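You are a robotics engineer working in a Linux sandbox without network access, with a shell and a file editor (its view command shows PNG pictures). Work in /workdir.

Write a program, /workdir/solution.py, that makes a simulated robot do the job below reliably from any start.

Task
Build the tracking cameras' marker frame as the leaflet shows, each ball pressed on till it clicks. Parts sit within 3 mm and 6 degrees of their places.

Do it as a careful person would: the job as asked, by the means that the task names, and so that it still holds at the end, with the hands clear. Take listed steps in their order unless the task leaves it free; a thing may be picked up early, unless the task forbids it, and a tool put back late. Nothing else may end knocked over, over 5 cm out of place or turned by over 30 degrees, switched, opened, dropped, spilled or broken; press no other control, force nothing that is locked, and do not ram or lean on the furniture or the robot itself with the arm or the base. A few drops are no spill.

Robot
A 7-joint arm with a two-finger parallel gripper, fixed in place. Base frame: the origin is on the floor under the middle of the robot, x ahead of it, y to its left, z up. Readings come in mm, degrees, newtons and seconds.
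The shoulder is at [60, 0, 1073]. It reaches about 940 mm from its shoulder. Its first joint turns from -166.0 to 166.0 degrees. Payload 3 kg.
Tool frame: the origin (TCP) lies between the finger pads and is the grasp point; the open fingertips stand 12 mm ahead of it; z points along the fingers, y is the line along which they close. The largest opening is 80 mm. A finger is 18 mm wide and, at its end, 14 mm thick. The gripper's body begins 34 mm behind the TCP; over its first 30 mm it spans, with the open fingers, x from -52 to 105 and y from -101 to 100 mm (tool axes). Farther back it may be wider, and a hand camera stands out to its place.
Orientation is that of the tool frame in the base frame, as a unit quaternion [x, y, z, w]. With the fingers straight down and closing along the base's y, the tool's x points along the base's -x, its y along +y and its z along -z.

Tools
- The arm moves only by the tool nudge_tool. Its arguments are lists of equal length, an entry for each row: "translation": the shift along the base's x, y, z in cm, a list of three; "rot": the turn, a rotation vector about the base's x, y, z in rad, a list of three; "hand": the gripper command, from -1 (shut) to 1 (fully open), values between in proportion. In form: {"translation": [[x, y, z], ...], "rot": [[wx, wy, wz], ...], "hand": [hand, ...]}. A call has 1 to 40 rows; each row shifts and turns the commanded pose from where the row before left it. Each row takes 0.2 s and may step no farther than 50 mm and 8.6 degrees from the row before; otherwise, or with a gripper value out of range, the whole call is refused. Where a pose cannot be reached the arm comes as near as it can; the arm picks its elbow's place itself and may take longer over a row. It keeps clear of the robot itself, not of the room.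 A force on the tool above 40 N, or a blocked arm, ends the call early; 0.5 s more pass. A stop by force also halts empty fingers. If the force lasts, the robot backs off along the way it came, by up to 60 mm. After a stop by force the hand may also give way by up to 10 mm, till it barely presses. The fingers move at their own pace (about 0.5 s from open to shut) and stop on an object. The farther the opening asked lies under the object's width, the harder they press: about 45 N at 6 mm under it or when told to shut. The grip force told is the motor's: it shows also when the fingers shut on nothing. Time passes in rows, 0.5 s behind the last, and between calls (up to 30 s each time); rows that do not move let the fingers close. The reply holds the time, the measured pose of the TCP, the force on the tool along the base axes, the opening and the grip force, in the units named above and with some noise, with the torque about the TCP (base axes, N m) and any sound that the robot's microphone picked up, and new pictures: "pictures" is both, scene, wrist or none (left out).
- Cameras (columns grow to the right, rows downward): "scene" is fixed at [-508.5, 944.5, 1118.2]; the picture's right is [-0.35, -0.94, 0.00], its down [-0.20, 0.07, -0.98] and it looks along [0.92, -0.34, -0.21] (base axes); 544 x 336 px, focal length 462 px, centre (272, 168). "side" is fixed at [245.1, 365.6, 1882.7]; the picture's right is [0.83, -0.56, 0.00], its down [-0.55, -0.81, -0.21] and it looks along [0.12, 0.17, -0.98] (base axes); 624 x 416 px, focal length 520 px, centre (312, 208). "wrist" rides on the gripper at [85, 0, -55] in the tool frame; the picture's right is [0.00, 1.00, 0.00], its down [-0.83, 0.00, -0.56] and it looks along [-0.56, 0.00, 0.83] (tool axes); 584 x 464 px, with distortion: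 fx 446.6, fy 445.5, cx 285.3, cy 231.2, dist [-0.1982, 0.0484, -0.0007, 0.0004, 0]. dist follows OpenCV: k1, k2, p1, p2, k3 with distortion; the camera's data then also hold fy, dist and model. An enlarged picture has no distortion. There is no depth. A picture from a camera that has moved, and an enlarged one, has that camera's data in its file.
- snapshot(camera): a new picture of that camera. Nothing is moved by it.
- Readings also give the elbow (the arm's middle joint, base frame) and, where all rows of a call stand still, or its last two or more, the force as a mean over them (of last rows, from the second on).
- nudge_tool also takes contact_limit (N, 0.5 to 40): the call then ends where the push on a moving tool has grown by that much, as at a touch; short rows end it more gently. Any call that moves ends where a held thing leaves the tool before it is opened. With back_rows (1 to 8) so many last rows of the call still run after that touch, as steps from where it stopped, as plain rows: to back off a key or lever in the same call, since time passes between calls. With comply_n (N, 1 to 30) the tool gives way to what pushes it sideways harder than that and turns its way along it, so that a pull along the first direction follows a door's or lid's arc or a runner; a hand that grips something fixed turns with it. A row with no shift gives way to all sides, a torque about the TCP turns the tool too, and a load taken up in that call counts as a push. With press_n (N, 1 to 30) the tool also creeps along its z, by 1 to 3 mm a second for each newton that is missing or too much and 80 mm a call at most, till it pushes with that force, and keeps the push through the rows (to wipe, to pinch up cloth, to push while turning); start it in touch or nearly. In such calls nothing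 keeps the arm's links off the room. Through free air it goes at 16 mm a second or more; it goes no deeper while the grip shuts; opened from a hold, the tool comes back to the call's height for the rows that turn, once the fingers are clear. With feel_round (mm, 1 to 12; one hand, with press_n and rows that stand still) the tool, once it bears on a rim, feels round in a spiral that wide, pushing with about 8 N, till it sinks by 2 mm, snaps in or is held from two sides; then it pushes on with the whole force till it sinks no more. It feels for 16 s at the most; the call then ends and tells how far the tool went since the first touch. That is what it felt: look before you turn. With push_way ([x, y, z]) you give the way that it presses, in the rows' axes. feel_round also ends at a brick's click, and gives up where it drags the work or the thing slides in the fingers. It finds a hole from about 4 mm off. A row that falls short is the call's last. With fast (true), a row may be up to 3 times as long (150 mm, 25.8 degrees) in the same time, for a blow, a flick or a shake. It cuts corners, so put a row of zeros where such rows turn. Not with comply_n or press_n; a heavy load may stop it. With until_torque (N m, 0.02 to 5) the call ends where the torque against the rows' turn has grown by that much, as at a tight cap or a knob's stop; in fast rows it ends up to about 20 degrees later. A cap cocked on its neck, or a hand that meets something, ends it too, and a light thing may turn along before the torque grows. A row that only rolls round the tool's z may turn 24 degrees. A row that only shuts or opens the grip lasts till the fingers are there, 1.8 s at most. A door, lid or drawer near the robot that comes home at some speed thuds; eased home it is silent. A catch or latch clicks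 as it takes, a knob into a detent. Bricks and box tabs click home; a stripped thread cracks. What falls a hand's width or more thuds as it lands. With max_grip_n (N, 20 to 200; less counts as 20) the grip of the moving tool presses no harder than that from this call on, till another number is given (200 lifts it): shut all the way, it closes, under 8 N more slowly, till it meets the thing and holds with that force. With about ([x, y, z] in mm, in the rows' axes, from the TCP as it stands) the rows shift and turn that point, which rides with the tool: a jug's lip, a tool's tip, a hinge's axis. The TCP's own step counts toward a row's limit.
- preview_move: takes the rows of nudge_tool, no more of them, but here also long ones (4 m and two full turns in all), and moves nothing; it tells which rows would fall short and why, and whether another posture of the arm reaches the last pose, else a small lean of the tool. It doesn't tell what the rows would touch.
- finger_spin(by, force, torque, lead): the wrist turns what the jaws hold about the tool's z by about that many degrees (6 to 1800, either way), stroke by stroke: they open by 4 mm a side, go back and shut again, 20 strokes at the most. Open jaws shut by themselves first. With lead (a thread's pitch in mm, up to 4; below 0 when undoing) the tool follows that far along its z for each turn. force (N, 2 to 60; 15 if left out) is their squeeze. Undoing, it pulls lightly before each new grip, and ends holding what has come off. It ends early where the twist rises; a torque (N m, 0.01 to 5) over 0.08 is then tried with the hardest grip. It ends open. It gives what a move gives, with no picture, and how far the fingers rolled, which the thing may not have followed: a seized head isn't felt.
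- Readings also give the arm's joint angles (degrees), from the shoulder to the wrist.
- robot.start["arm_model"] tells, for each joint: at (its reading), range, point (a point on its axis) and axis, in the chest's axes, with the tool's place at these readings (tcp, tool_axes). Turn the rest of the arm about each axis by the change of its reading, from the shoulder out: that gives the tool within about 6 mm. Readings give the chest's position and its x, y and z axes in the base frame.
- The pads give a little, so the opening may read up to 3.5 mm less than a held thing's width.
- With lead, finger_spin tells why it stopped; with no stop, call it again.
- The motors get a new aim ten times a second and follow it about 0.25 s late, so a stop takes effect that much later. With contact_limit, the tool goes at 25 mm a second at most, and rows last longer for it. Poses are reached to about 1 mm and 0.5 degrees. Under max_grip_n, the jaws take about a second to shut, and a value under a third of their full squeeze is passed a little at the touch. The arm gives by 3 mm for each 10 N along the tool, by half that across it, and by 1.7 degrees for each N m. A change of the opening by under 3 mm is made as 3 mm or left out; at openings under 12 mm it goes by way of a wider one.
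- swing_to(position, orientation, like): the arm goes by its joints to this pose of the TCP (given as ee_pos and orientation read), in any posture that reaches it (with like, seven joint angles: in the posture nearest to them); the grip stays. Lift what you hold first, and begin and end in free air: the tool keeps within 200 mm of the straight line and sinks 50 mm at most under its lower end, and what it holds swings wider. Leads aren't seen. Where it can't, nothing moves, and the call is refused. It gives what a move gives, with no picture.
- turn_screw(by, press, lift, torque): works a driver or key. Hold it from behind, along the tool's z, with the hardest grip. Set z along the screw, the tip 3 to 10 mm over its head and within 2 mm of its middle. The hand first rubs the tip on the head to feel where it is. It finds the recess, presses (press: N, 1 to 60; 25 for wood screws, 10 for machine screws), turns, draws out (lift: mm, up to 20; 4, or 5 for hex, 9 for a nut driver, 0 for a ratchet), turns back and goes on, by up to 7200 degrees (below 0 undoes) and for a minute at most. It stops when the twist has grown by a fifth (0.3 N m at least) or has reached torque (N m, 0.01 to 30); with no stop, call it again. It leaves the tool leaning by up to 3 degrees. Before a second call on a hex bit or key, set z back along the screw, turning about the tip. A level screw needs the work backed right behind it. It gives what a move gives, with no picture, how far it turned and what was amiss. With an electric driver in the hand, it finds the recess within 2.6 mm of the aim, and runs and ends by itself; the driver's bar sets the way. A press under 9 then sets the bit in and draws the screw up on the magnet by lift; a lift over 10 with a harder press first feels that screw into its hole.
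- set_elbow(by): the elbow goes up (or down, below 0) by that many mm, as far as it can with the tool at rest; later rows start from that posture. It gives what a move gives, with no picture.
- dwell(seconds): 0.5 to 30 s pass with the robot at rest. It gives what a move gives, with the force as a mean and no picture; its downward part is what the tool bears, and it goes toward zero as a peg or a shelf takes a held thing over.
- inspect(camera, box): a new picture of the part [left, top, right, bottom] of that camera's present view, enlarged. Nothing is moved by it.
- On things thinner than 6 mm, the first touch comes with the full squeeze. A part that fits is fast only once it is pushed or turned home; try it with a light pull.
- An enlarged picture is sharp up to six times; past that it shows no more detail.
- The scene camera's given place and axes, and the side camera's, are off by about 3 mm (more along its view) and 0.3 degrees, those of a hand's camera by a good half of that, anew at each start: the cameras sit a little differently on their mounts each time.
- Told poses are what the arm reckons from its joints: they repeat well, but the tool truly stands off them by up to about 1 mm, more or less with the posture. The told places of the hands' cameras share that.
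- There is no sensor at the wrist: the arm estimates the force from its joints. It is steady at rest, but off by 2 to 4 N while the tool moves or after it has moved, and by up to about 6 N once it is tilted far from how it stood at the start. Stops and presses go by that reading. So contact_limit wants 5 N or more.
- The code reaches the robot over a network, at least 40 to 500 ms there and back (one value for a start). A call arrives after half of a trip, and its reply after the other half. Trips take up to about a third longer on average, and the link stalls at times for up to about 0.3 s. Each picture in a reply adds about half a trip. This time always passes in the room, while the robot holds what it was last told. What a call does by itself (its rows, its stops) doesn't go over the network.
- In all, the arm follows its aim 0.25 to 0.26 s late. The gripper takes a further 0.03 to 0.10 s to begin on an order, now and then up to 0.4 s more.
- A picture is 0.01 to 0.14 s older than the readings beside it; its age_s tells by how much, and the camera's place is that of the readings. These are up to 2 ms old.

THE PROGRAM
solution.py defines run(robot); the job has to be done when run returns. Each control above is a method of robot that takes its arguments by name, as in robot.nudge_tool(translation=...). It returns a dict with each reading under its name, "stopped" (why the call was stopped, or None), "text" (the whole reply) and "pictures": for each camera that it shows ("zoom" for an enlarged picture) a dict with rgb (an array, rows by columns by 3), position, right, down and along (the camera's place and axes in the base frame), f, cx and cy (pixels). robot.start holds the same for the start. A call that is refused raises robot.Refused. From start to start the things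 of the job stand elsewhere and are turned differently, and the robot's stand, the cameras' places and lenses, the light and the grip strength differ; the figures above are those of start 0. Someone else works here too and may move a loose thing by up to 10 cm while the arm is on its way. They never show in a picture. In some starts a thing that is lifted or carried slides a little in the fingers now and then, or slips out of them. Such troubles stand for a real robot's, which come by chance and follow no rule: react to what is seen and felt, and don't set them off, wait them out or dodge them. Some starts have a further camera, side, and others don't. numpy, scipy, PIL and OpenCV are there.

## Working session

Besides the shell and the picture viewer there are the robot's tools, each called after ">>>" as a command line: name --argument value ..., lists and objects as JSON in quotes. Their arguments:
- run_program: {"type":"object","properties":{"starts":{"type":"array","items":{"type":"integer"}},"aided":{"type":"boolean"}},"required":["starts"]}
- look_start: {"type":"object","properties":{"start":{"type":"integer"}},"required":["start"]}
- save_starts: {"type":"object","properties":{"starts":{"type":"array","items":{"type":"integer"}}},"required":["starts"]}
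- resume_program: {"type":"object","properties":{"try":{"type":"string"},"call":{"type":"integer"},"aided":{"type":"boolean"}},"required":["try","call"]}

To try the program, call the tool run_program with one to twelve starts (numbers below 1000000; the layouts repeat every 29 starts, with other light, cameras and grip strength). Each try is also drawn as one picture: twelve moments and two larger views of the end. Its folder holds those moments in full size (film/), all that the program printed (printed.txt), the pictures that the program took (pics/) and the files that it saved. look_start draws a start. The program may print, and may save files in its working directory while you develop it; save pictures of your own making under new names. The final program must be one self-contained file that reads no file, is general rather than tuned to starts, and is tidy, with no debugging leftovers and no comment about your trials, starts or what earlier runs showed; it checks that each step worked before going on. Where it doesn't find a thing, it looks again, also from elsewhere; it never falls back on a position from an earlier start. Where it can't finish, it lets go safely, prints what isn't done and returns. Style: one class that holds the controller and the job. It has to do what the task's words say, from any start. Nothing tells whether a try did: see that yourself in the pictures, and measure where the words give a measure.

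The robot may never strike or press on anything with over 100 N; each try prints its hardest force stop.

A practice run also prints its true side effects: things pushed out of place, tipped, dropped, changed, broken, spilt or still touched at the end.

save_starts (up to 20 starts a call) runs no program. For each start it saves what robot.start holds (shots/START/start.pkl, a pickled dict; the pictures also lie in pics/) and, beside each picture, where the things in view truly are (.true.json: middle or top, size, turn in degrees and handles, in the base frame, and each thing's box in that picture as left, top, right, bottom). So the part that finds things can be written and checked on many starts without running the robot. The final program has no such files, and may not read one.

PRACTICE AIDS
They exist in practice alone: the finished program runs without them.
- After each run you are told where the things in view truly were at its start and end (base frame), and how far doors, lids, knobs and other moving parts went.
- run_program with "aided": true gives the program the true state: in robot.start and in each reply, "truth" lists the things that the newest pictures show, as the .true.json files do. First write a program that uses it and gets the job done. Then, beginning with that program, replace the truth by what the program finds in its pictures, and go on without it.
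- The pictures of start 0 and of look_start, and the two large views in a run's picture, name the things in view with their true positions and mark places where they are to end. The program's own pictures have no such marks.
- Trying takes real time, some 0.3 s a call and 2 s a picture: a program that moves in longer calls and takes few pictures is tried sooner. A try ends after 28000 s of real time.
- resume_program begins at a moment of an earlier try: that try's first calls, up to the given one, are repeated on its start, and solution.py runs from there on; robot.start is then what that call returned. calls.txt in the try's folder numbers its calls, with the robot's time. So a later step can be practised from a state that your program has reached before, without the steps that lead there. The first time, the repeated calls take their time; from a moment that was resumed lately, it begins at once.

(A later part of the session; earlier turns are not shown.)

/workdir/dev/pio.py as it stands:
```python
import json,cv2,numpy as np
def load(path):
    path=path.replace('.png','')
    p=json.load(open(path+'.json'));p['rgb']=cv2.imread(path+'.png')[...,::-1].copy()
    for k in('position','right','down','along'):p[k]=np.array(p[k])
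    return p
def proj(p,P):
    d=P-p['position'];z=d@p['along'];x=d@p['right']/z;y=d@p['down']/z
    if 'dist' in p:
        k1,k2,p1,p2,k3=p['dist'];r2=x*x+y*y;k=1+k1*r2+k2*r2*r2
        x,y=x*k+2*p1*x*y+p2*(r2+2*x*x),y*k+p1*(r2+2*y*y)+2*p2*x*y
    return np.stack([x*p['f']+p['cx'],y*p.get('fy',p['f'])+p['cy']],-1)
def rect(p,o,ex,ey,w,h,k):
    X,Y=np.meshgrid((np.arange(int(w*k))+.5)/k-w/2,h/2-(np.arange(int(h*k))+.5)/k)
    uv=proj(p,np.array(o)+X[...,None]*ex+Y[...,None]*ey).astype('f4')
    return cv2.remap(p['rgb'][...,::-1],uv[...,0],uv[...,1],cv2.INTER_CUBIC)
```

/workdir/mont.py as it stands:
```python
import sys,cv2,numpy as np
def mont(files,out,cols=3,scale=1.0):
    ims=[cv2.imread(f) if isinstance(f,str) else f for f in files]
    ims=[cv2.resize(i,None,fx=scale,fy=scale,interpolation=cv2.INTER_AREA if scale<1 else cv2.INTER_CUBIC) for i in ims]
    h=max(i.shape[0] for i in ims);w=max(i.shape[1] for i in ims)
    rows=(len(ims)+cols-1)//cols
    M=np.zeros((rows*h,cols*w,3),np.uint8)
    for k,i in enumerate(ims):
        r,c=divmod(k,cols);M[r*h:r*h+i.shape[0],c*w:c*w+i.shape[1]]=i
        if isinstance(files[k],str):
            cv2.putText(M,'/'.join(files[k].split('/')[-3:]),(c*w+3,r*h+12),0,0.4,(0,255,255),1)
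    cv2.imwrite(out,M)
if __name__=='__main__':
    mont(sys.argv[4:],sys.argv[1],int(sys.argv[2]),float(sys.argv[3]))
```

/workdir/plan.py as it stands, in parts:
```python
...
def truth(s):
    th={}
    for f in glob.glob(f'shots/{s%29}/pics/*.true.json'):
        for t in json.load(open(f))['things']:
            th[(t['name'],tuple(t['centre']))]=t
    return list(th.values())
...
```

View /workdir/tmp/a.png

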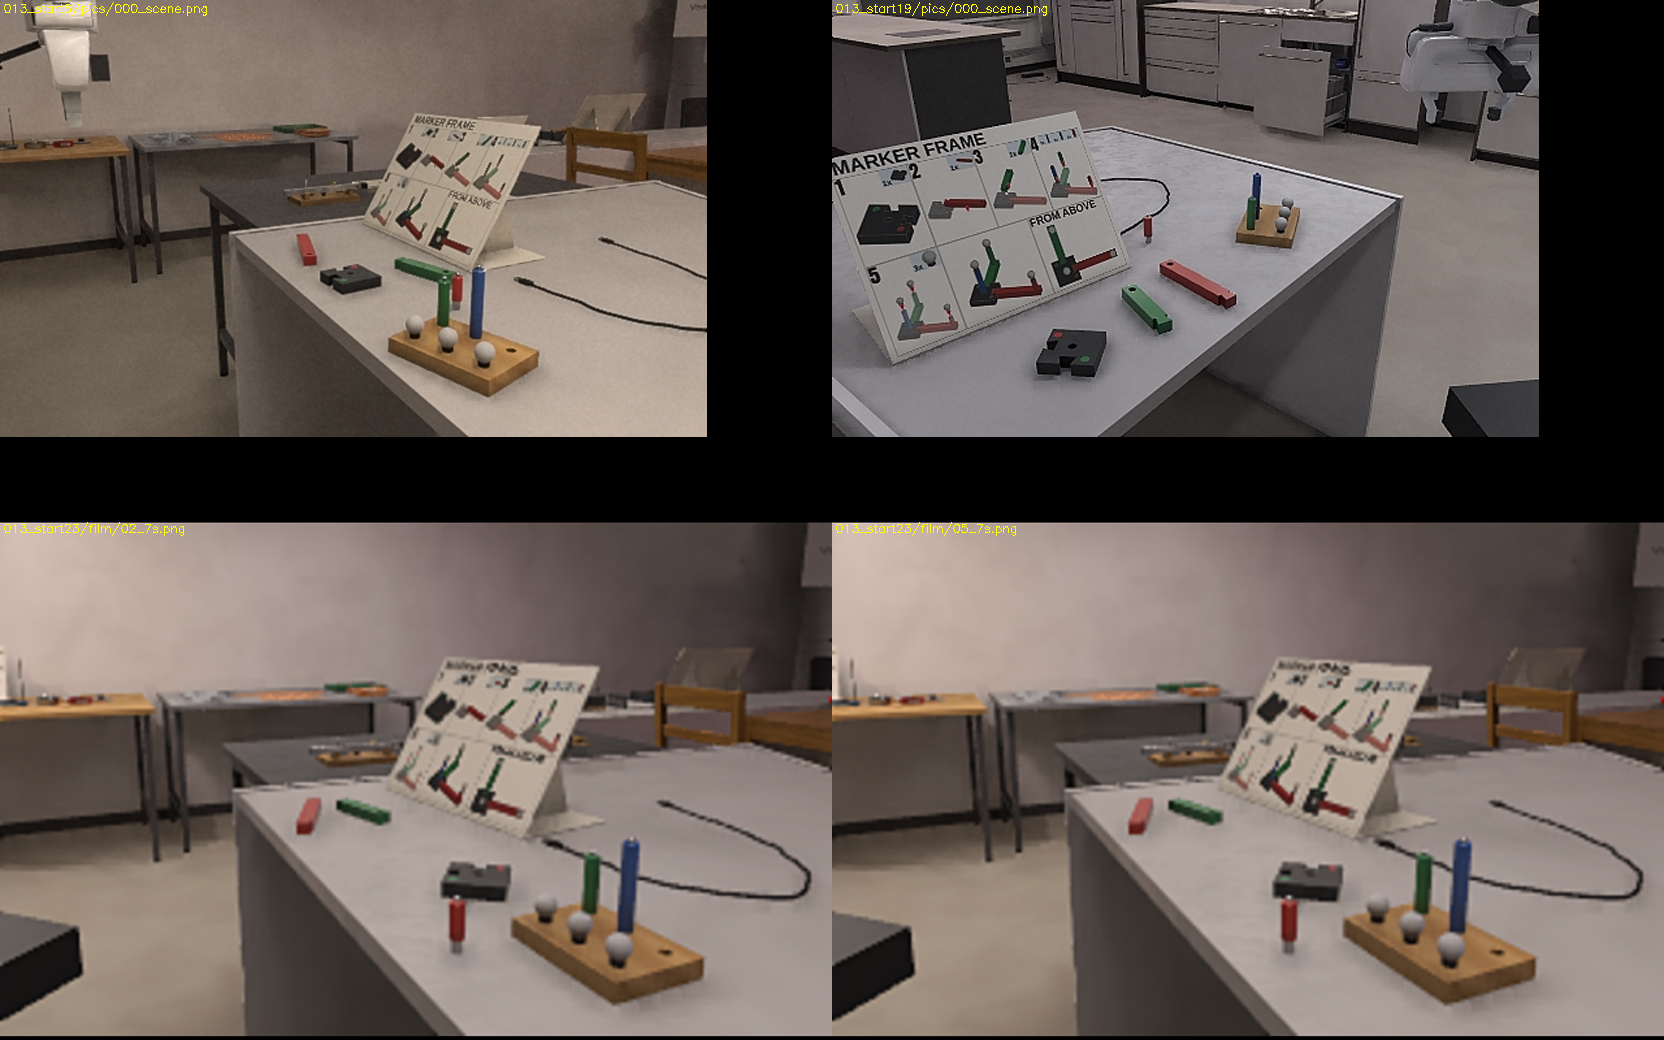

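```bash
cd /workdir; ls runs/008_start1/pics/*.png | sed 's/.*\///' | tr '\n' ' '; python3 mont.py tmp/a.png 4 0.8 $(ls runs/008_start1/pics/*.png | grep -v -e side -e scene | awk -F/ '{n=substr($4,1,3)+0; if(n>=43) print}' | head -20)
```

```text
000_scene.png 000_side.png 000_wrist.png 001_side.png 003_wrist.png 004_zoom.png 005_zoom.png 006_zoom.png 007_zoom.png 008_side.png 011_wrist.png 012_zoom.png 013_zoom.png 014_zoom.png 015_side.png 018_wrist.png 019_zoom.png 020_zoom.png 021_zoom.png 022_side.png 026_side.png 033_side.png 034_side.png 037_wrist.png 043_wrist.png 045_wrist.png 046_side.png 048_wrist.png 051_wrist.png 053_wrist.png 056_wrist.png 059_wrist.png 060_side.png 063_wrist.png 065_wrist.png 069_wrist.png 072_wrist.png 073_zoom.png 074_zoom.png 075_zoom.png 076_side.png 080_wrist.png 083_wrist.png 086_wrist.png 089_wrist.png 090_side.png 093_wrist.png 095_wrist.png 096_zoom.png 100_wrist.png 103_wrist.png 104_zoom.png 106_wrist.png 107_zoom.png 108_zoom.png 109_side.png 113_wrist.png 114_zoom.png 116_wrist.png 119_wrist.png 122_wrist.png 123_zoom.png 
```

View /workdir/tmp/a.png

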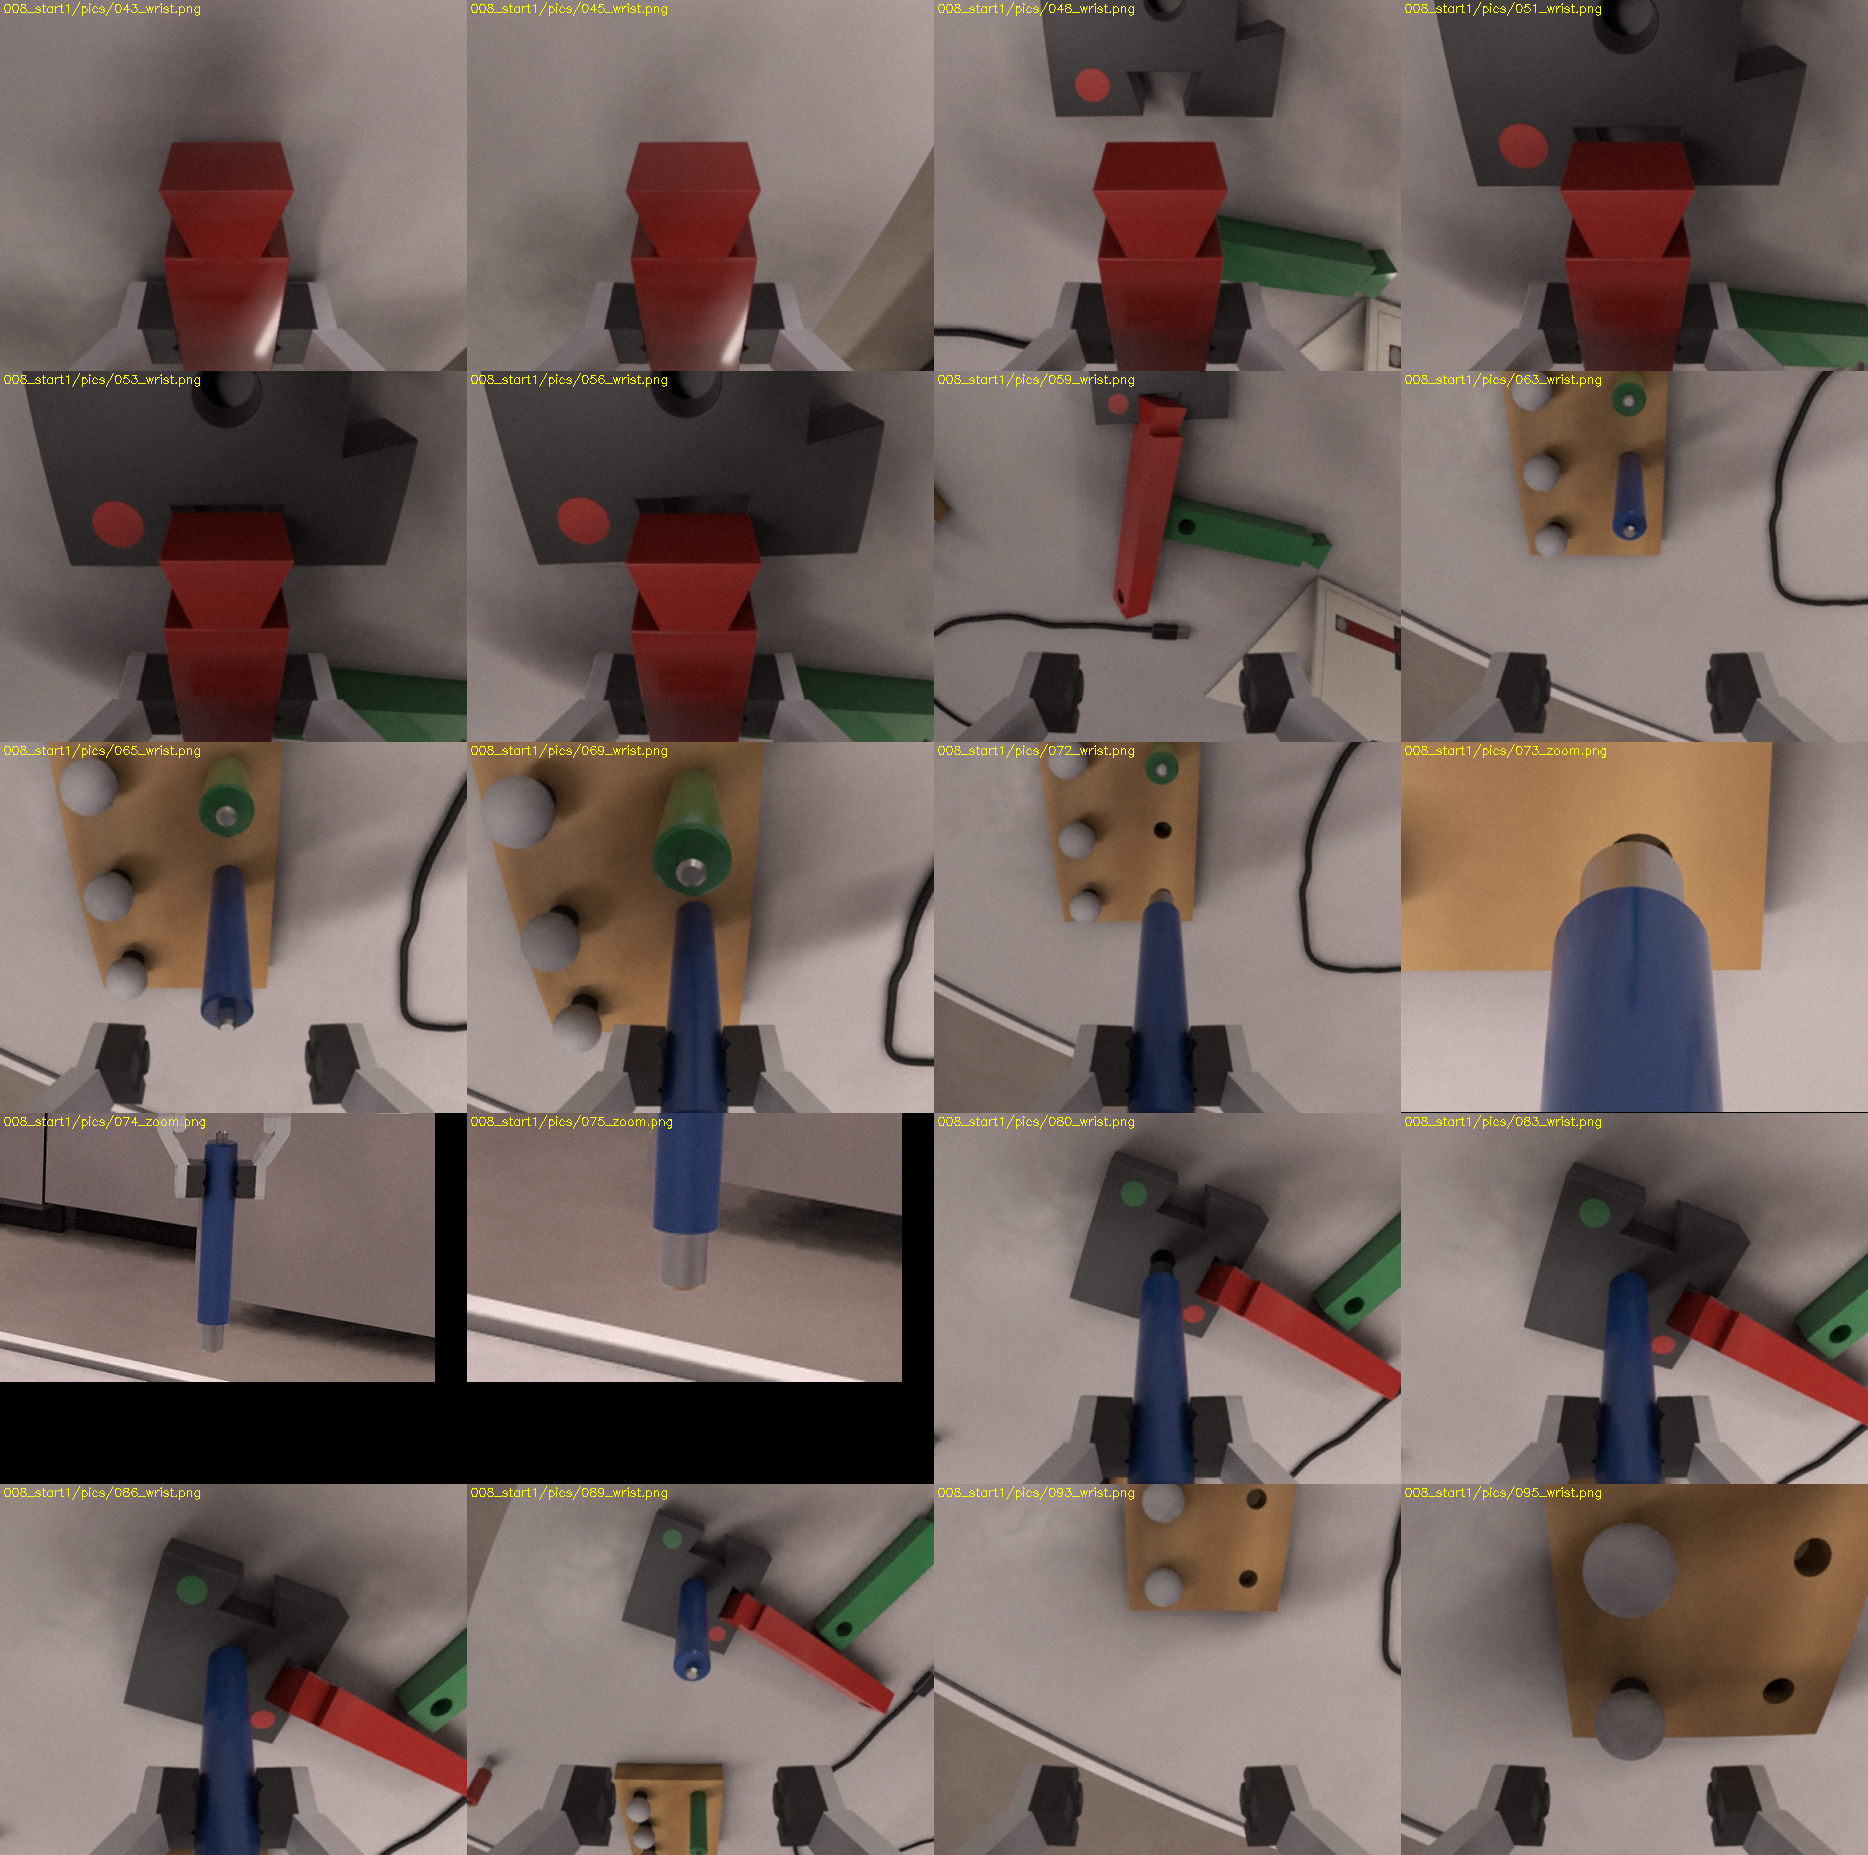

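```bash
cd /workdir; cd runs/008_start1/pics; python3 /workdir/mont.py /workdir/tmp/a.png 4 0.75 096_zoom.png 100_wrist.png 103_wrist.png 104_zoom.png 106_wrist.png 107_zoom.png 108_zoom.png 113_wrist.png 114_zoom.png 116_wrist.png 119_wrist.png 122_wrist.png
```

```text
(no output)
```

View /workdir/tmp/a.png

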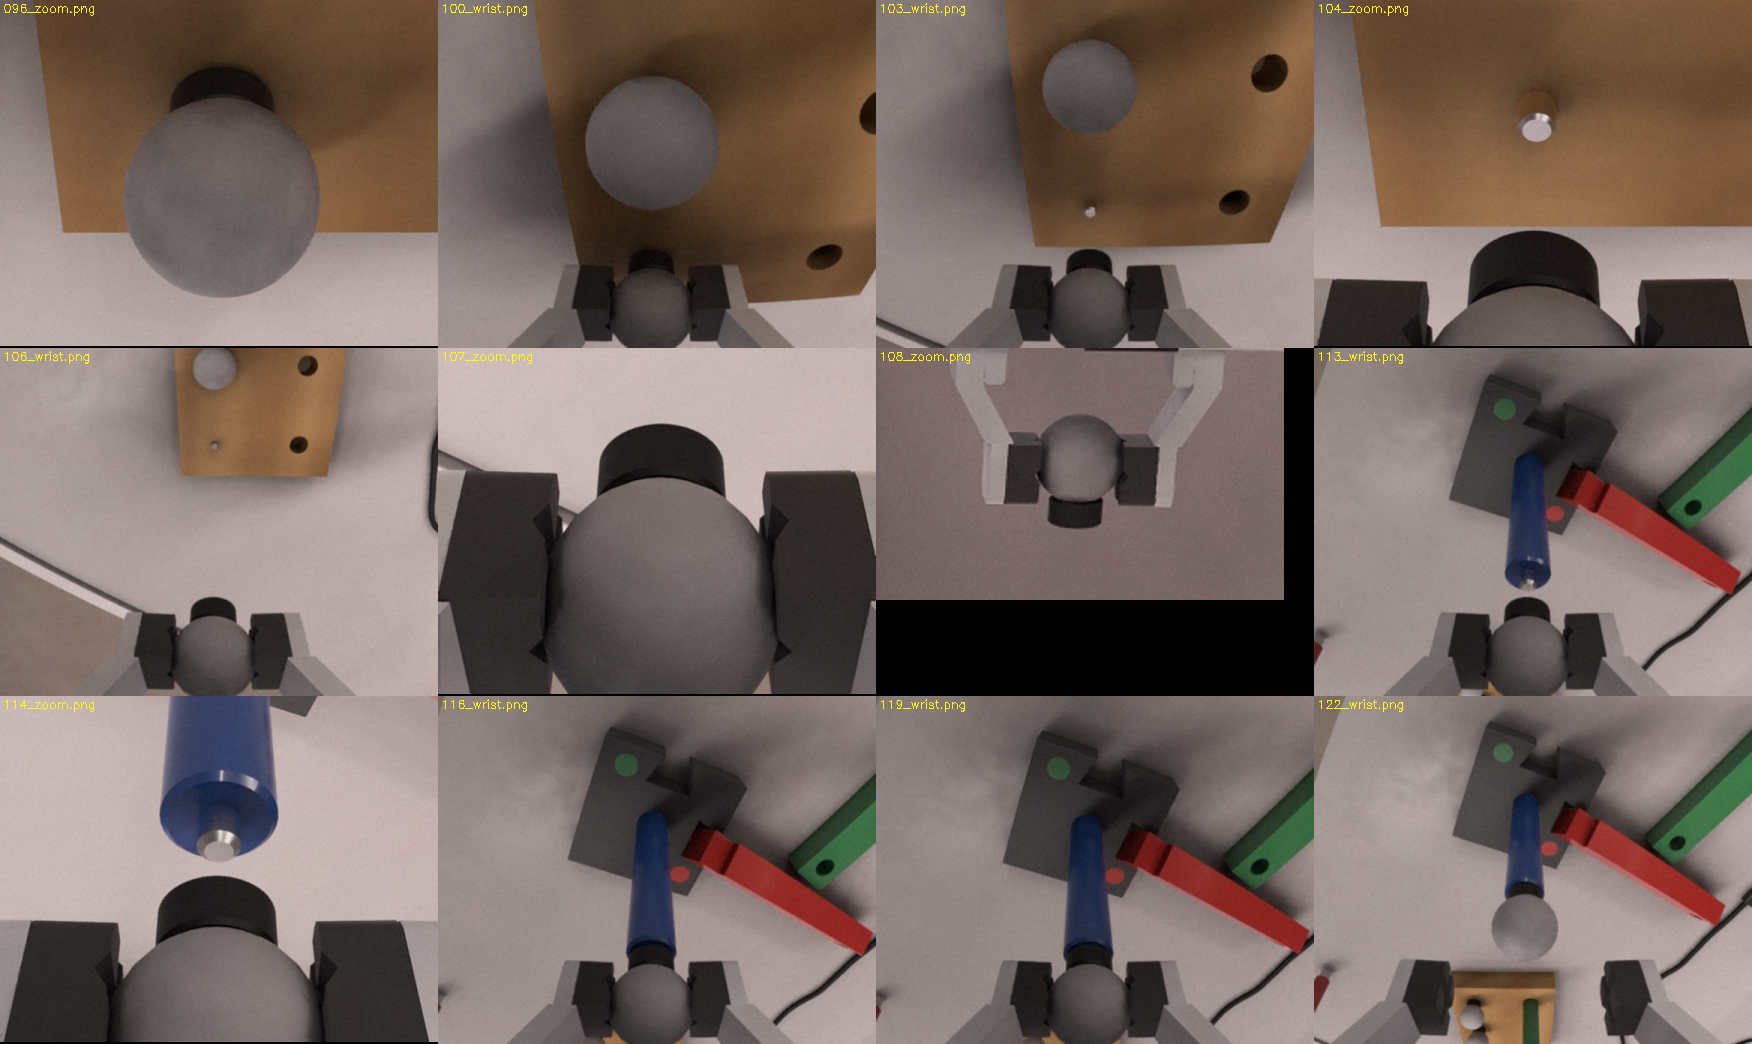

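```bash
mkdir -p /workdir/src; cd /workdir; cat > src/a_head.py <<'EOF'
"""Builds the tracking cameras' marker frame as its leaflet shows.

Lengths are in mm, angles in degrees; poses are 4 x 4 matrices in the base frame.
A part's origin lies on its underside: in the middle, or for an arm at the tip of
its dovetail, with x running to its hole.
"""
from collections import namedtuple
from itertools import combinations

import cv2
import numpy as np
from scipy.spatial import ConvexHull
from scipy.spatial.transform import Rotation

UP = np.array([0.0, 0.0, 1.0])
FLAT = np.array([1.0, 1.0, 0.0])

Piece = namedtuple("Piece", "points planes tone")
View = namedtuple("View", "image valid camera focal centre fingers")


def unit(v):
    return v / np.linalg.norm(v, axis=-1, keepdims=True)


def dot(a, b):
    return (a * b).sum(-1, keepdims=True)


def wrap(angle):
    return (angle + 180.0) % 360.0 - 180.0


def heading(angle):
    a = np.radians(angle)
    return np.stack([np.cos(a), np.sin(a), 0.0 * a], -1)


def make_pose(position=(0, 0, 0), turn=(0, 0, 0)):
    """A pose from a position and a rotation vector."""
    pose = np.eye(4)
    pose[:3, :3] = cv2.Rodrigues(np.radians(np.array(turn, float)))[0]
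    pose[:3, 3] = position
    return pose


def level(position, yaw=0.0):
    return make_pose(position, (0, 0, yaw))


def hand_pose(position, yaw, tilt=0.0):
    """Fingers down, the camera towards yaw and raised by tilt."""
    return level(position, yaw) @ make_pose(turn=(180, 0, 0)) @ make_pose(turn=(0, tilt, 0))


def shifted(pose, shift):
    return make_pose(shift) @ pose


def place(pose, points):
    return np.asarray(points, float) @ pose[:3, :3].T + pose[:3, 3]


def yaw_of(pose):
    return np.degrees(np.arctan2(pose[1, 0], pose[0, 0]))


def turn_between(a, b):
    return Rotation.from_matrix(b[:3, :3] @ a[:3, :3].T).as_rotvec(degrees=True)


def lattice(*axes):
    return np.stack(np.meshgrid(*axes, indexing="ij"), -1).reshape(-1, len(axes)).astype(float)


def solid(points, tone=None):
    planes = np.unique(ConvexHull(points).equations.round(4), axis=0)
    return Piece(np.asarray(points, float), planes, tone)


def ring(radius, height, x=0.0, y=0.0):
    return radius * heading(np.arange(0, 360, 7.5)) + [x, y, height]


def turned(profile, tone=None):
    return solid(np.vstack([ring(radius, height) for radius, height in profile]), tone)


def bar(sections, height, tone, bevel=0.3):
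    """A bevelled bar along x, from its sections (x, half width) at both ends."""
    (x0, w0), (x1, w1) = sections
    return solid([(x, side * w, z)
                  for z, cut in ((0, bevel), (bevel, 0), (height - bevel, 0), (height, bevel))
                  for x, w in ((x0 + cut, w0 - cut), (x1 - cut, w1 - cut))
                  for side in (-1, 1)], tone)


def mark(radius, x, y, height, tone):
    return Piece(ring(radius, height, x, y), None, tone)


THICKNESS = 20.0
HOLDER_HEIGHT = 22.0
SPIGOT = 16.0
STUD = 6.0
BALL_CENTRE = 17.5
ARM_LENGTH = {"red arm": 166.0, "green arm": 126.0}
POST_LENGTH = {"blue post": 117.0, "green post": 87.0, "red post": 62.0}
BALLS = ("first ball", "second ball", "third ball")
HOLE_FROM_END = 14.0


def arm_model(name):
    length, tone = ARM_LENGTH[name], name.split()[0]
    return [bar([(0, 12.0), (17, 6.7)], THICKNESS, tone), bar([(17, 13), (length, 13)], THICKNESS, tone),
            mark(6.4, length - HOLE_FROM_END, 0, THICKNESS, "not " + tone)]


def post_model(name):
    top = POST_LENGTH[name] - STUD
    return [turned([(8.5, SPIGOT), (8.5, top - 1), (7.5, top)], name.split()[0]),
            turned([(6, 0), (6, SPIGOT)]), turned([(3, top), (3, top + STUD)])]


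def ball_model():
    profile = [(12.5 * np.cos(a), BALL_CENTRE + 12.5 * np.sin(a)) for a in np.radians(np.arange(-85, 90, 10))]
    return [turned(profile, "not wood"), turned([(7.5, 0), (7.5, 7.5)], "dark")]


MODELS = {
    "block": [bar([(-40, 40), (40, 40)], THICKNESS, "dark"), mark(6.4, 0, 0, THICKNESS, "dark"),
              mark(6, 28, -25, THICKNESS, "red"), mark(6, -25, 28, THICKNESS, "green")],
    "holder": [bar([(-80, 55), (80, 55)], HOLDER_HEIGHT, "wood"), mark(6.4, 55, 30, HOLDER_HEIGHT, "dark")],
    **{name: arm_model(name) for name in ARM_LENGTH},
    **{name: post_model(name) for name in POST_LENGTH},
    **{name: ball_model() for name in BALLS},
}

# Weights of R, G and B that come out higher on a piece than around it.
TONES = {"red": (1, -0.5, -0.5), "green": (-0.5, 1, -0.5), "blue": (-0.5, -0.5, 1),
         "wood": (1, 0, -1), "dark": (-0.25, -0.25, -0.25)}
TONES.update({"not " + tone: tuple(-w for w in weights) for tone, weights in TONES.items()})

FINGER = solid(np.vstack([lattice((-9.5, 9.5), (0, 14), (-9, 12)), lattice((-11, 11), (16, 27), (-34, -26))]))

EOF
cat > src/b_vision.py <<'EOF'

def project(view, points, camera=None):
    """The pixels and depths of points."""
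    camera = view.camera if camera is None else camera
    local = (points - camera[:3, 3]) @ camera[:3, :3]
    depth = np.maximum(local[..., 2], 1.0)
    return local[..., :2] / depth[..., None] * view.focal + view.centre, depth


def sample(image, pixels):
    pixels = pixels.astype(np.float32)
    return cv2.remap(image, pixels[..., 0], pixels[..., 1], cv2.INTER_LINEAR)


def entry(piece, pose, eye, points, margin):
    """How far beyond each point its line of sight enters the piece; inf where it misses."""
    inverse = np.linalg.inv(pose)
    eye, points = place(inverse, eye), place(inverse, points)
    rate = unit(points - eye) @ piece.planes[:, :3].T
    crossing = (margin - piece.planes[:, 3] - points @ piece.planes[:, :3].T) / np.where(rate == 0, 1e-9, rate)
    enter = np.where(rate < 0, crossing, -np.inf).max(1)
    leave = np.where(rate >= 0, crossing, np.inf).min(1)
    return np.where(enter < leave, enter, np.inf)


def outline(view, piece, pose):
    """Evenly spaced points of a piece's silhouette, with their outward normals in the picture."""
    pixels, depth = project(view, place(pose, piece.points))
    if depth.min() < 20:
        return np.zeros((0, 3)), np.zeros((0, 2))
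    hull = cv2.convexHull(pixels.astype(np.float32), returnPoints=False).ravel()
    hull = np.append(hull, hull[0])
    sides = np.diff(pixels[hull], axis=0)
    lengths = np.linalg.norm(sides, axis=1) + 1e-9
    ends = np.cumsum(lengths)
    stops = np.arange(0.5, ends[-1], max(2.5, 1.2 * view.focal / depth.mean()))
    side = np.searchsorted(ends, stops)
    back = ((ends[side] - stops) / lengths[side])[:, None]
    points = piece.points[hull[side]] * back + piece.points[hull[side + 1]] * (1 - back)
    normals = sides[side, ::-1] * [1, -1] / lengths[side, None]
    return points, normals * np.sign(dot(normals, pixels[hull[side]] - pixels.mean(0)))


def contours(view, name, pose, others):
    """The edges of a part that a view should show: (tone, points in the part, normals)."""
    eye = view.camera[:3, 3]
    found = []
    for piece in MODELS[name]:
        if piece.tone is None or (piece.planes is None and pose[:3, 2] @ unit(eye - pose[:3, 3]) < 0.3):
            continue
        points, normals = outline(view, piece, pose)
        if not len(points):
            continue
        spots = place(pose, points)
        keep = sample(view.valid, project(view, spots)[0][None])[0] > 0.99
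        if not keep.any():
            continue
        for finger in view.fingers:
            keep &= np.isinf(entry(FINGER, finger, eye, spots, 2.5))
        for other, other_pose in {**others, name: pose}.items():
            for cover in MODELS[other]:
                if cover.planes is None or cover is piece or (other == name and piece.planes is None):
                    continue
                beyond = entry(cover, other_pose, eye, spots, 0.8)
                keep &= np.isinf(beyond) if cover.tone == piece.tone != "dark" else beyond > -3
        if keep.any():
            found.append((piece.tone, points[keep], normals[keep]))
    return found


def tone_image(view, tone):
    return view.image @ np.array(TONES[tone], np.float32)


def find_edges(view, tone, spots, normals, reach):
    """The strongest fall of a tone along each normal: its offset in pixels and its height."""
    pixels, depth = project(view, spots)
    span = int(np.clip(reach * view.focal / depth.mean(), 2.5, 40) * 2)
    steps = np.arange(-span - 3, span + 4) / 2
    lines = pixels[:, None] + steps[None, :, None] * normals[:, None]
    across = normals[:, None, ::-1] * [1, -1]
    profile = sum(sample(view.image, lines + k * across) for k in (-1.5, 0, 1.5)) @ np.array(TONES[tone]) / 3
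    fall = profile[:, :-4] - profile[:, 4:]
    best = np.argmax(fall[:, 1:-1], axis=1) + 1
    before, peak, after = (fall[np.arange(len(fall)), best + k] for k in (-1, 0, 1))
    fine = np.clip((after - before) / (2 * np.maximum(2 * peak - before - after, 1e-6)), -0.5, 0.5)
    return steps[best + 2] + fine / 2, np.where(peak >= np.maximum(before, after), peak, 0.0)


def search(name, pose, views, others, reach, turn):
    """The level shift and turn of a part that lays its outline best on the pictures' edges."""
    step = reach / 7
    moves = lattice(np.arange(-7, 8) * step, np.arange(-7, 8) * step, np.linspace(-turn, turn, 7 if turn else 1))
    middle = place(pose, np.vstack([piece.points for piece in MODELS[name]])).mean(0)
    score = -1e-3 * np.linalg.norm(moves, axis=1)
    for view in views:
        scale = view.focal / project(view, middle)[1]
        blur = max(0.6 * step * scale, 0.7)
        for tone, points, normals in contours(view, name, pose, others):
            image = cv2.GaussianBlur(tone_image(view, tone), (0, 0), blur)
            spots = place(pose, points)
            swing = np.cross(UP, spots - middle) * np.radians(moves[:, 2])[:, None, None]
            pixels = project(view, spots + swing + (moves * FLAT)[:, None])[0]
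            fall = sample(image, pixels - blur * normals) - sample(image, pixels + blur * normals)
            score += (np.tanh(fall / 0.12) * sample(view.valid, pixels)).sum(1)
    move = moves[np.argmax(score)]
    return level(middle + move * FLAT, move[2]) @ shifted(pose, -middle)


def fit(name, pose, views, others, slack, reach=2.0, pivot=(0, 0, 0), camera_slack=(0,) * 6):
    """Fits a part's outline to the edges in the views.

    slack tells how far the pose may be off along and about its own axes, camera_slack the
    same for the camera's mount. Gives the pose, the share of the outline that the pictures
    bear out, and the correction of the mount.
    """
    spread = np.array([*slack, *camera_slack], float)
    free = np.flatnonzero(spread)
    to_pivot, from_pivot = make_pose(pivot), make_pose(-np.array(pivot, float))

    def state(x):
        x = x * spread
        return pose @ to_pivot @ make_pose(x[:3], x[3:6]) @ from_pivot, make_pose(x[6:9], x[9:])

    def misses(x):
        part, mount = state(x)
        return np.concatenate([(dot(project(view, place(part, points), view.camera @ mount)[0], normals)[:, 0]
                                - seen) * size for view, points, normals, seen, size in matches])

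    x = np.zeros(12)
    for span in (reach, 0.6 * reach, 1.0, 0.7):
        part, mount = state(x)
        matches, heights, grain = [], [], []
        for view in views:
            moved = view._replace(camera=view.camera @ mount)
            for tone, points, normals in contours(moved, name, part, others):
                pixels, depth = project(moved, place(part, points))
                offset, height = find_edges(moved, tone, place(part, points), normals, span)
                matches.append((view, points, normals, dot(pixels, normals)[:, 0] + offset, depth / view.focal))
                heights.append(height)
                grain.append(np.maximum(0.5 * depth / view.focal, 0.15))
        if sum(map(len, heights)) < 8:
            return pose, 0.0, np.eye(4)
        heights, grain = np.concatenate(heights), np.concatenate(grain)
        trust = np.clip((heights - 0.02) / 0.06, 0, 1)
        for width in np.array([1.0, 0.5, 0.3, 0.2, 0.2]) * span:
            miss = misses(x)
            weight = trust / (1 + (miss / np.maximum(width, grain)) ** 2) ** 2 / (2 * grain) ** 2
            slopes = np.stack([(misses(x + 1e-3 * np.eye(12)[k]) - miss) / 1e-3 for k in free], 1)
            x[free] -= np.linalg.solve(slopes.T * weight @ slopes + np.eye(len(free)),
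                                       slopes.T @ (weight * miss) + x[free])
    part, mount = state(x)
    return part, float(np.mean((np.abs(misses(x)) < 2.5 * grain) & (heights > 0.03))), mount


def undistorted(picture):
    """A picture as a pinhole camera would take it: image, valid pixels, focal length, centre."""
    image = picture["rgb"].astype(np.float32)
    valid = np.zeros(image.shape[:2], np.float32)
    valid[3:-3, 3:-3] = 1
    focal, centre = picture["f"], np.array([picture["cx"], picture["cy"]])
    if "dist" in picture:
        lens = np.array([[focal, 0, centre[0]], [0, picture["fy"], centre[1]], [0, 0, 1]])
        centre = centre + [40, 25]
        pinhole = np.array([[focal, 0, centre[0]], [0, focal, centre[1]], [0, 0, 1]])
        size = (image.shape[1] + 80, image.shape[0] + 50)
        maps = cv2.initUndistortRectifyMap(lens, np.array(picture["dist"], float), None, pinhole, size, cv2.CV_32FC1)
        image = cv2.remap(image, *maps, cv2.INTER_CUBIC, borderMode=cv2.BORDER_REPLICATE)
        valid = cv2.remap(valid, *maps, cv2.INTER_NEAREST)
    return image, valid, focal, centre


def make_view(picture, tool, opening, white, mount):
    image, valid, focal, centre = undistorted(picture)
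    camera = make_pose(picture["position"])
    axes = np.column_stack([picture["right"], picture["down"], picture["along"]])
    camera[:3, :3] = Rotation.from_matrix(axes).as_matrix()
    fingers = [tool @ level((0, 0, 0), turn) @ make_pose((0, opening / 2, 0)) for turn in (0, 180)]
    return View(cv2.GaussianBlur(image / white, (0, 0), 0.6), valid, camera @ mount, focal, centre, fingers)

EOF
cat > dev/off.py <<'EOF'
import sys,pickle,json,glob,numpy as np,cv2,time
sys.path[:0]=['/workdir','/workdir/dev']
from mont import mont
from plan import truth
from pio import load
for f in sorted(glob.glob('/workdir/src/[a-d]_*.py')): exec(compile(open(f).read(),f,'exec'))
np.set_printoptions(precision=2,suppress=True,linewidth=170)
NOM=np.eye(4);NOM[:3,:3]=Rotation.from_matrix(np.array([[0,1,0],[-0.8265,0,-0.563],[-0.563,0,0.8265]]).T).as_matrix();NOM[:3,3]=[85,0,-55]
def cam_of(p):
    c=make_pose(p['position']);c[:3,:3]=Rotation.from_matrix(np.column_stack([p['right'],p['down'],p['along']])).as_matrix();return c
def tool_of(p): return cam_of(p)@np.linalg.inv(NOM)
def tpose(t):
    P=level([*t['centre'][:2],t['foot_top_z'][0]],t['yaw'])
    if t['name'] in ARM_LENGTH: P=P@make_pose((-ARM_LENGTH[t['name']]/2,0,0))
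    return P
def tworld(things):
    w={};k=0
    for t in things:
        n={'corner block':'block','marker holder':'holder'}.get(t['name'],t['name'])
        if n=='marker ball': n=BALLS[min(k,2)];k+=1
        if n in MODELS: w[n]=tpose(t)
    return w
def show(view,items=(),others={},k=1):
    im=np.clip(view.image[...,::-1]*170,0,255).astype('u1');im=cv2.resize(im,None,fx=k,fy=k,interpolation=cv2.INTER_CUBIC)
    for name,pose in items:
        for tone,pts,nm in contours(view,name,pose,{a:b for a,b in others.items() if a!=name}):
            px,dep=project(view,place(pose,pts));off,h=find_edges(view,tone,place(pose,pts),nm,0.7)
            for p,o,hh,dd in zip(px,off,h,dep):
                ok=hh>0.03 and abs(o)*dd/view.focal<2.5*max(.15,.5*dd/view.focal)
                cv2.circle(im,tuple(np.round(((p+.5)*k-.5)*8).astype(int)),8,(0,255,255) if ok else (255,0,255),-1,cv2.LINE_AA,3)
    return im
EOF
cat > dev/t1.py <<'EOF'
from off import *
D='/workdir/runs/008_start1/pics/'
W=tworld(truth(1))
def V(n,op=80,white=np.array([165,150,150],'f4')):
    p=load(glob.glob(D+f'{n:03d}_*.png')[0]);return make_view(p,tool_of(p),op,white,np.eye(4))
ims=[]
for n in (3,4,5,6,11,12,13,14,18,19,20,21):
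    v=V(n);items=[]
    for name in('block','red arm','green arm'):
        o={a:b for a,b in W.items() if a!=name}
        if sum(len(c[1]) for c in contours(v,name,W[name],o))<20: continue
        t=time.time();P=search(name,W[name],[v],o,6,3);P,s,_=fit(name,P,[v],o,(10,10,3,0,0,10))
        print(n,name,P[:3,3],round(yaw_of(P),2),'true',W[name][:3,3],'sup',round(s,2),'t',round(time.time()-t,2));items.append((name,P))
    ims.append(show(v,items,W))
mont(ims,'/workdir/tmp/a.png',4,0.72)
EOF
cd dev; python3 t1.py
```

```text
Traceback (most recent call last):
  File "/workdir/dev/t1.py", line 11, in <module>
    if sum(len(c[1]) for c in contours(v,name,W[name],o))<20: continue
                                              ~^^^^^^
KeyError: 'block'
```

View /workdir/tmp/a.png

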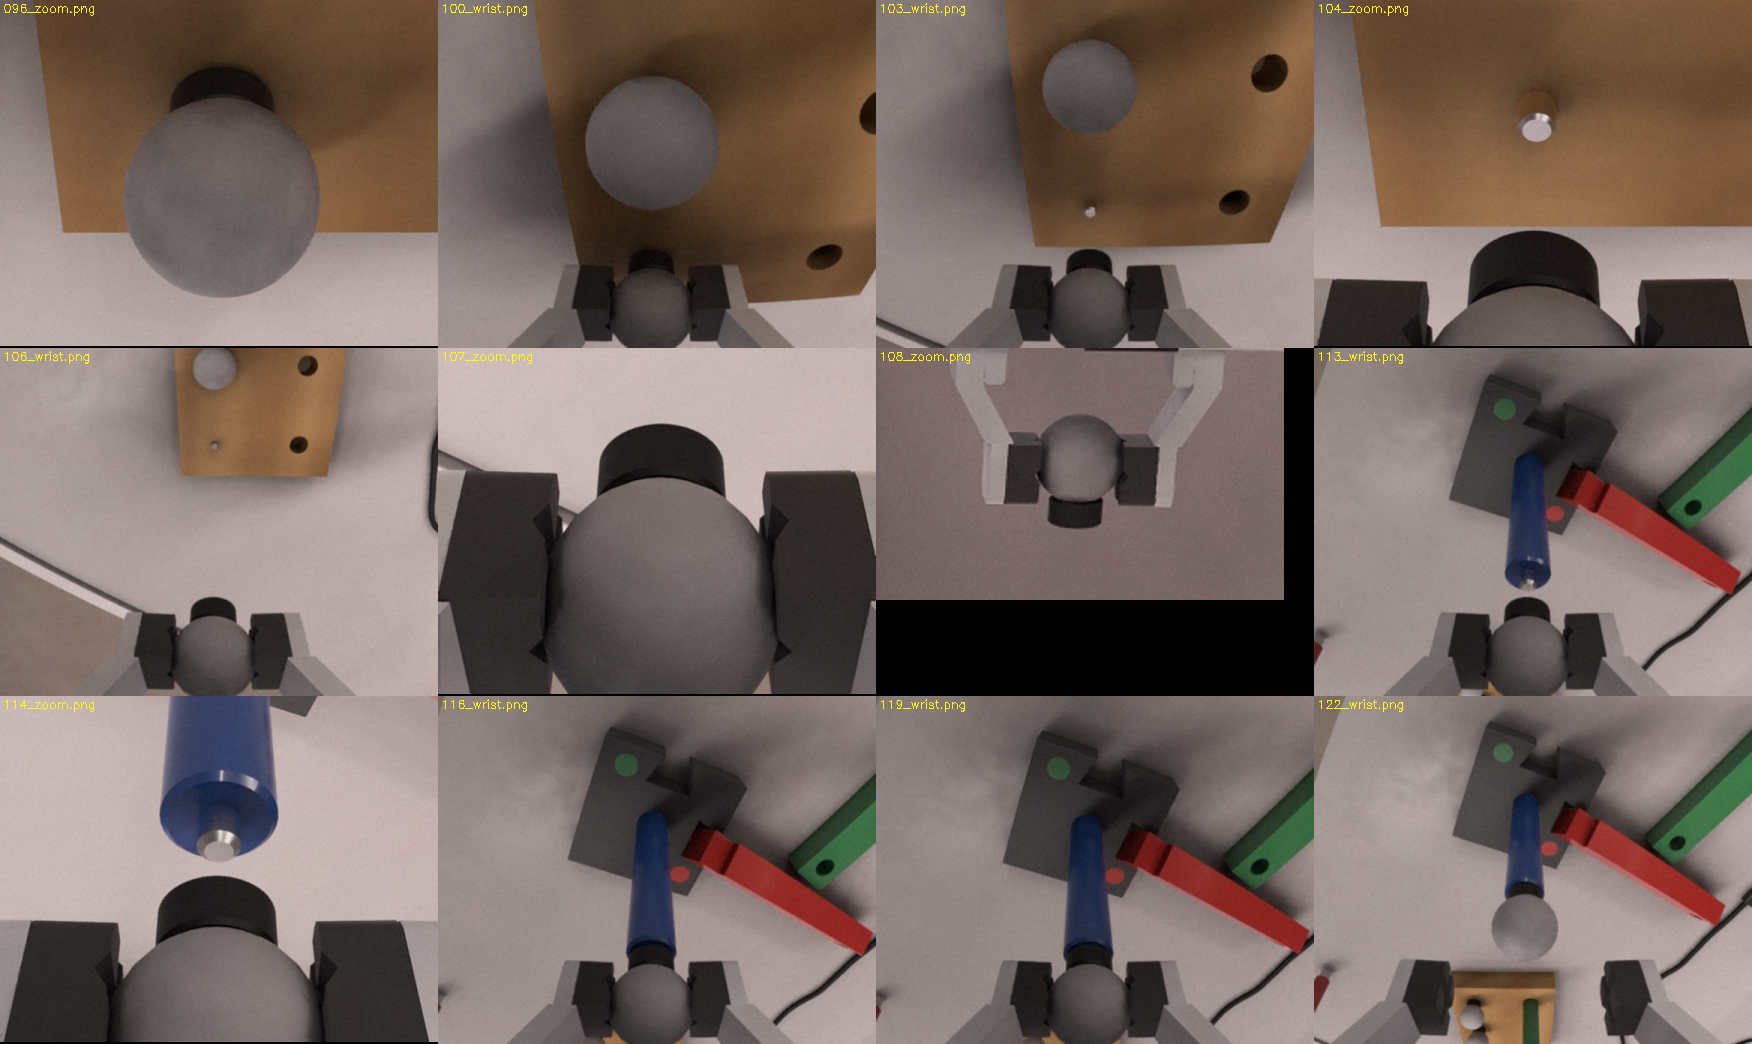

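```bash
cd /workdir; sed -i "s#f'shots/{s%29}#f'/workdir/shots/{s%29}#" plan.py; cd dev; rm -f ../tmp/a.png; python3 t1.py
```

```text
3 block [473.45 378.22 774.73] 56.19 true [473. 378. 774.] sup 0.93 t 0.22
3 red arm [347.14 474.49 772.5 ] 146.92 true [348.61 473.79 774.  ] sup 0.92 t 0.11
3 green arm [443.9  564.42 771.88] -47.81 true [442.84 562.82 774.  ] sup 0.73 t 0.13
4 block [473.45 378.53 774.41] 56.22 true [473. 378. 774.] sup 0.91 t 0.24
5 block [473.5  378.61 774.04] 56.23 true [473. 378. 774.] sup 0.83 t 0.13
6 block [473.16 378.61 772.29] 56.3 true [473. 378. 774.] sup 0.81 t 0.15
11 block [471.9  377.61 774.8 ] 56.24 true [473. 378. 774.] sup 0.64 t 0.16
11 red arm [345.53 472.72 772.78] 146.56 true [348.61 473.79 774.  ] sup 0.96 t 0.12
11 green arm [442.   562.76 774.33] -47.83 true [442.84 562.82 774.  ] sup 1.0 t 0.15
12 green arm [442.04 562.57 774.37] -47.87 true [442.84 562.82 774.  ] sup 0.92 t 0.19
13 green arm [441.79 562.76 773.16] -47.95 true [442.84 562.82 774.  ] sup 0.76 t 0.13
14 green arm [442.13 562.38 773.83] -47.91 true [442.84 562.82 774.  ] sup 1.0 t 0.13
18 block [473.27 376.84 772.83] 56.25 true [473. 378. 774.] sup 0.9 t 0.09
18 red arm [347.53 472.65 774.83] 146.73 true [348.61 473.79 774.  ] sup 1.0 t 0.19
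18 green arm [443.88 562.46 771.87] -47.71 true [442.84 562.82 774.  ] sup 0.82 t 0.13
19 red arm [347.55 472.43 774.87] 146.69 true [348.61 473.79 774.  ] sup 0.99 t 0.23
20 red arm [347.73 472.11 773.67] 146.67 true [348.61 473.79 774.  ] sup 0.84 t 0.16
21 red arm [347.22 472.43 773.71] 146.67 true [348.61 473.79 774.  ] sup 0.99 t 0.15
```

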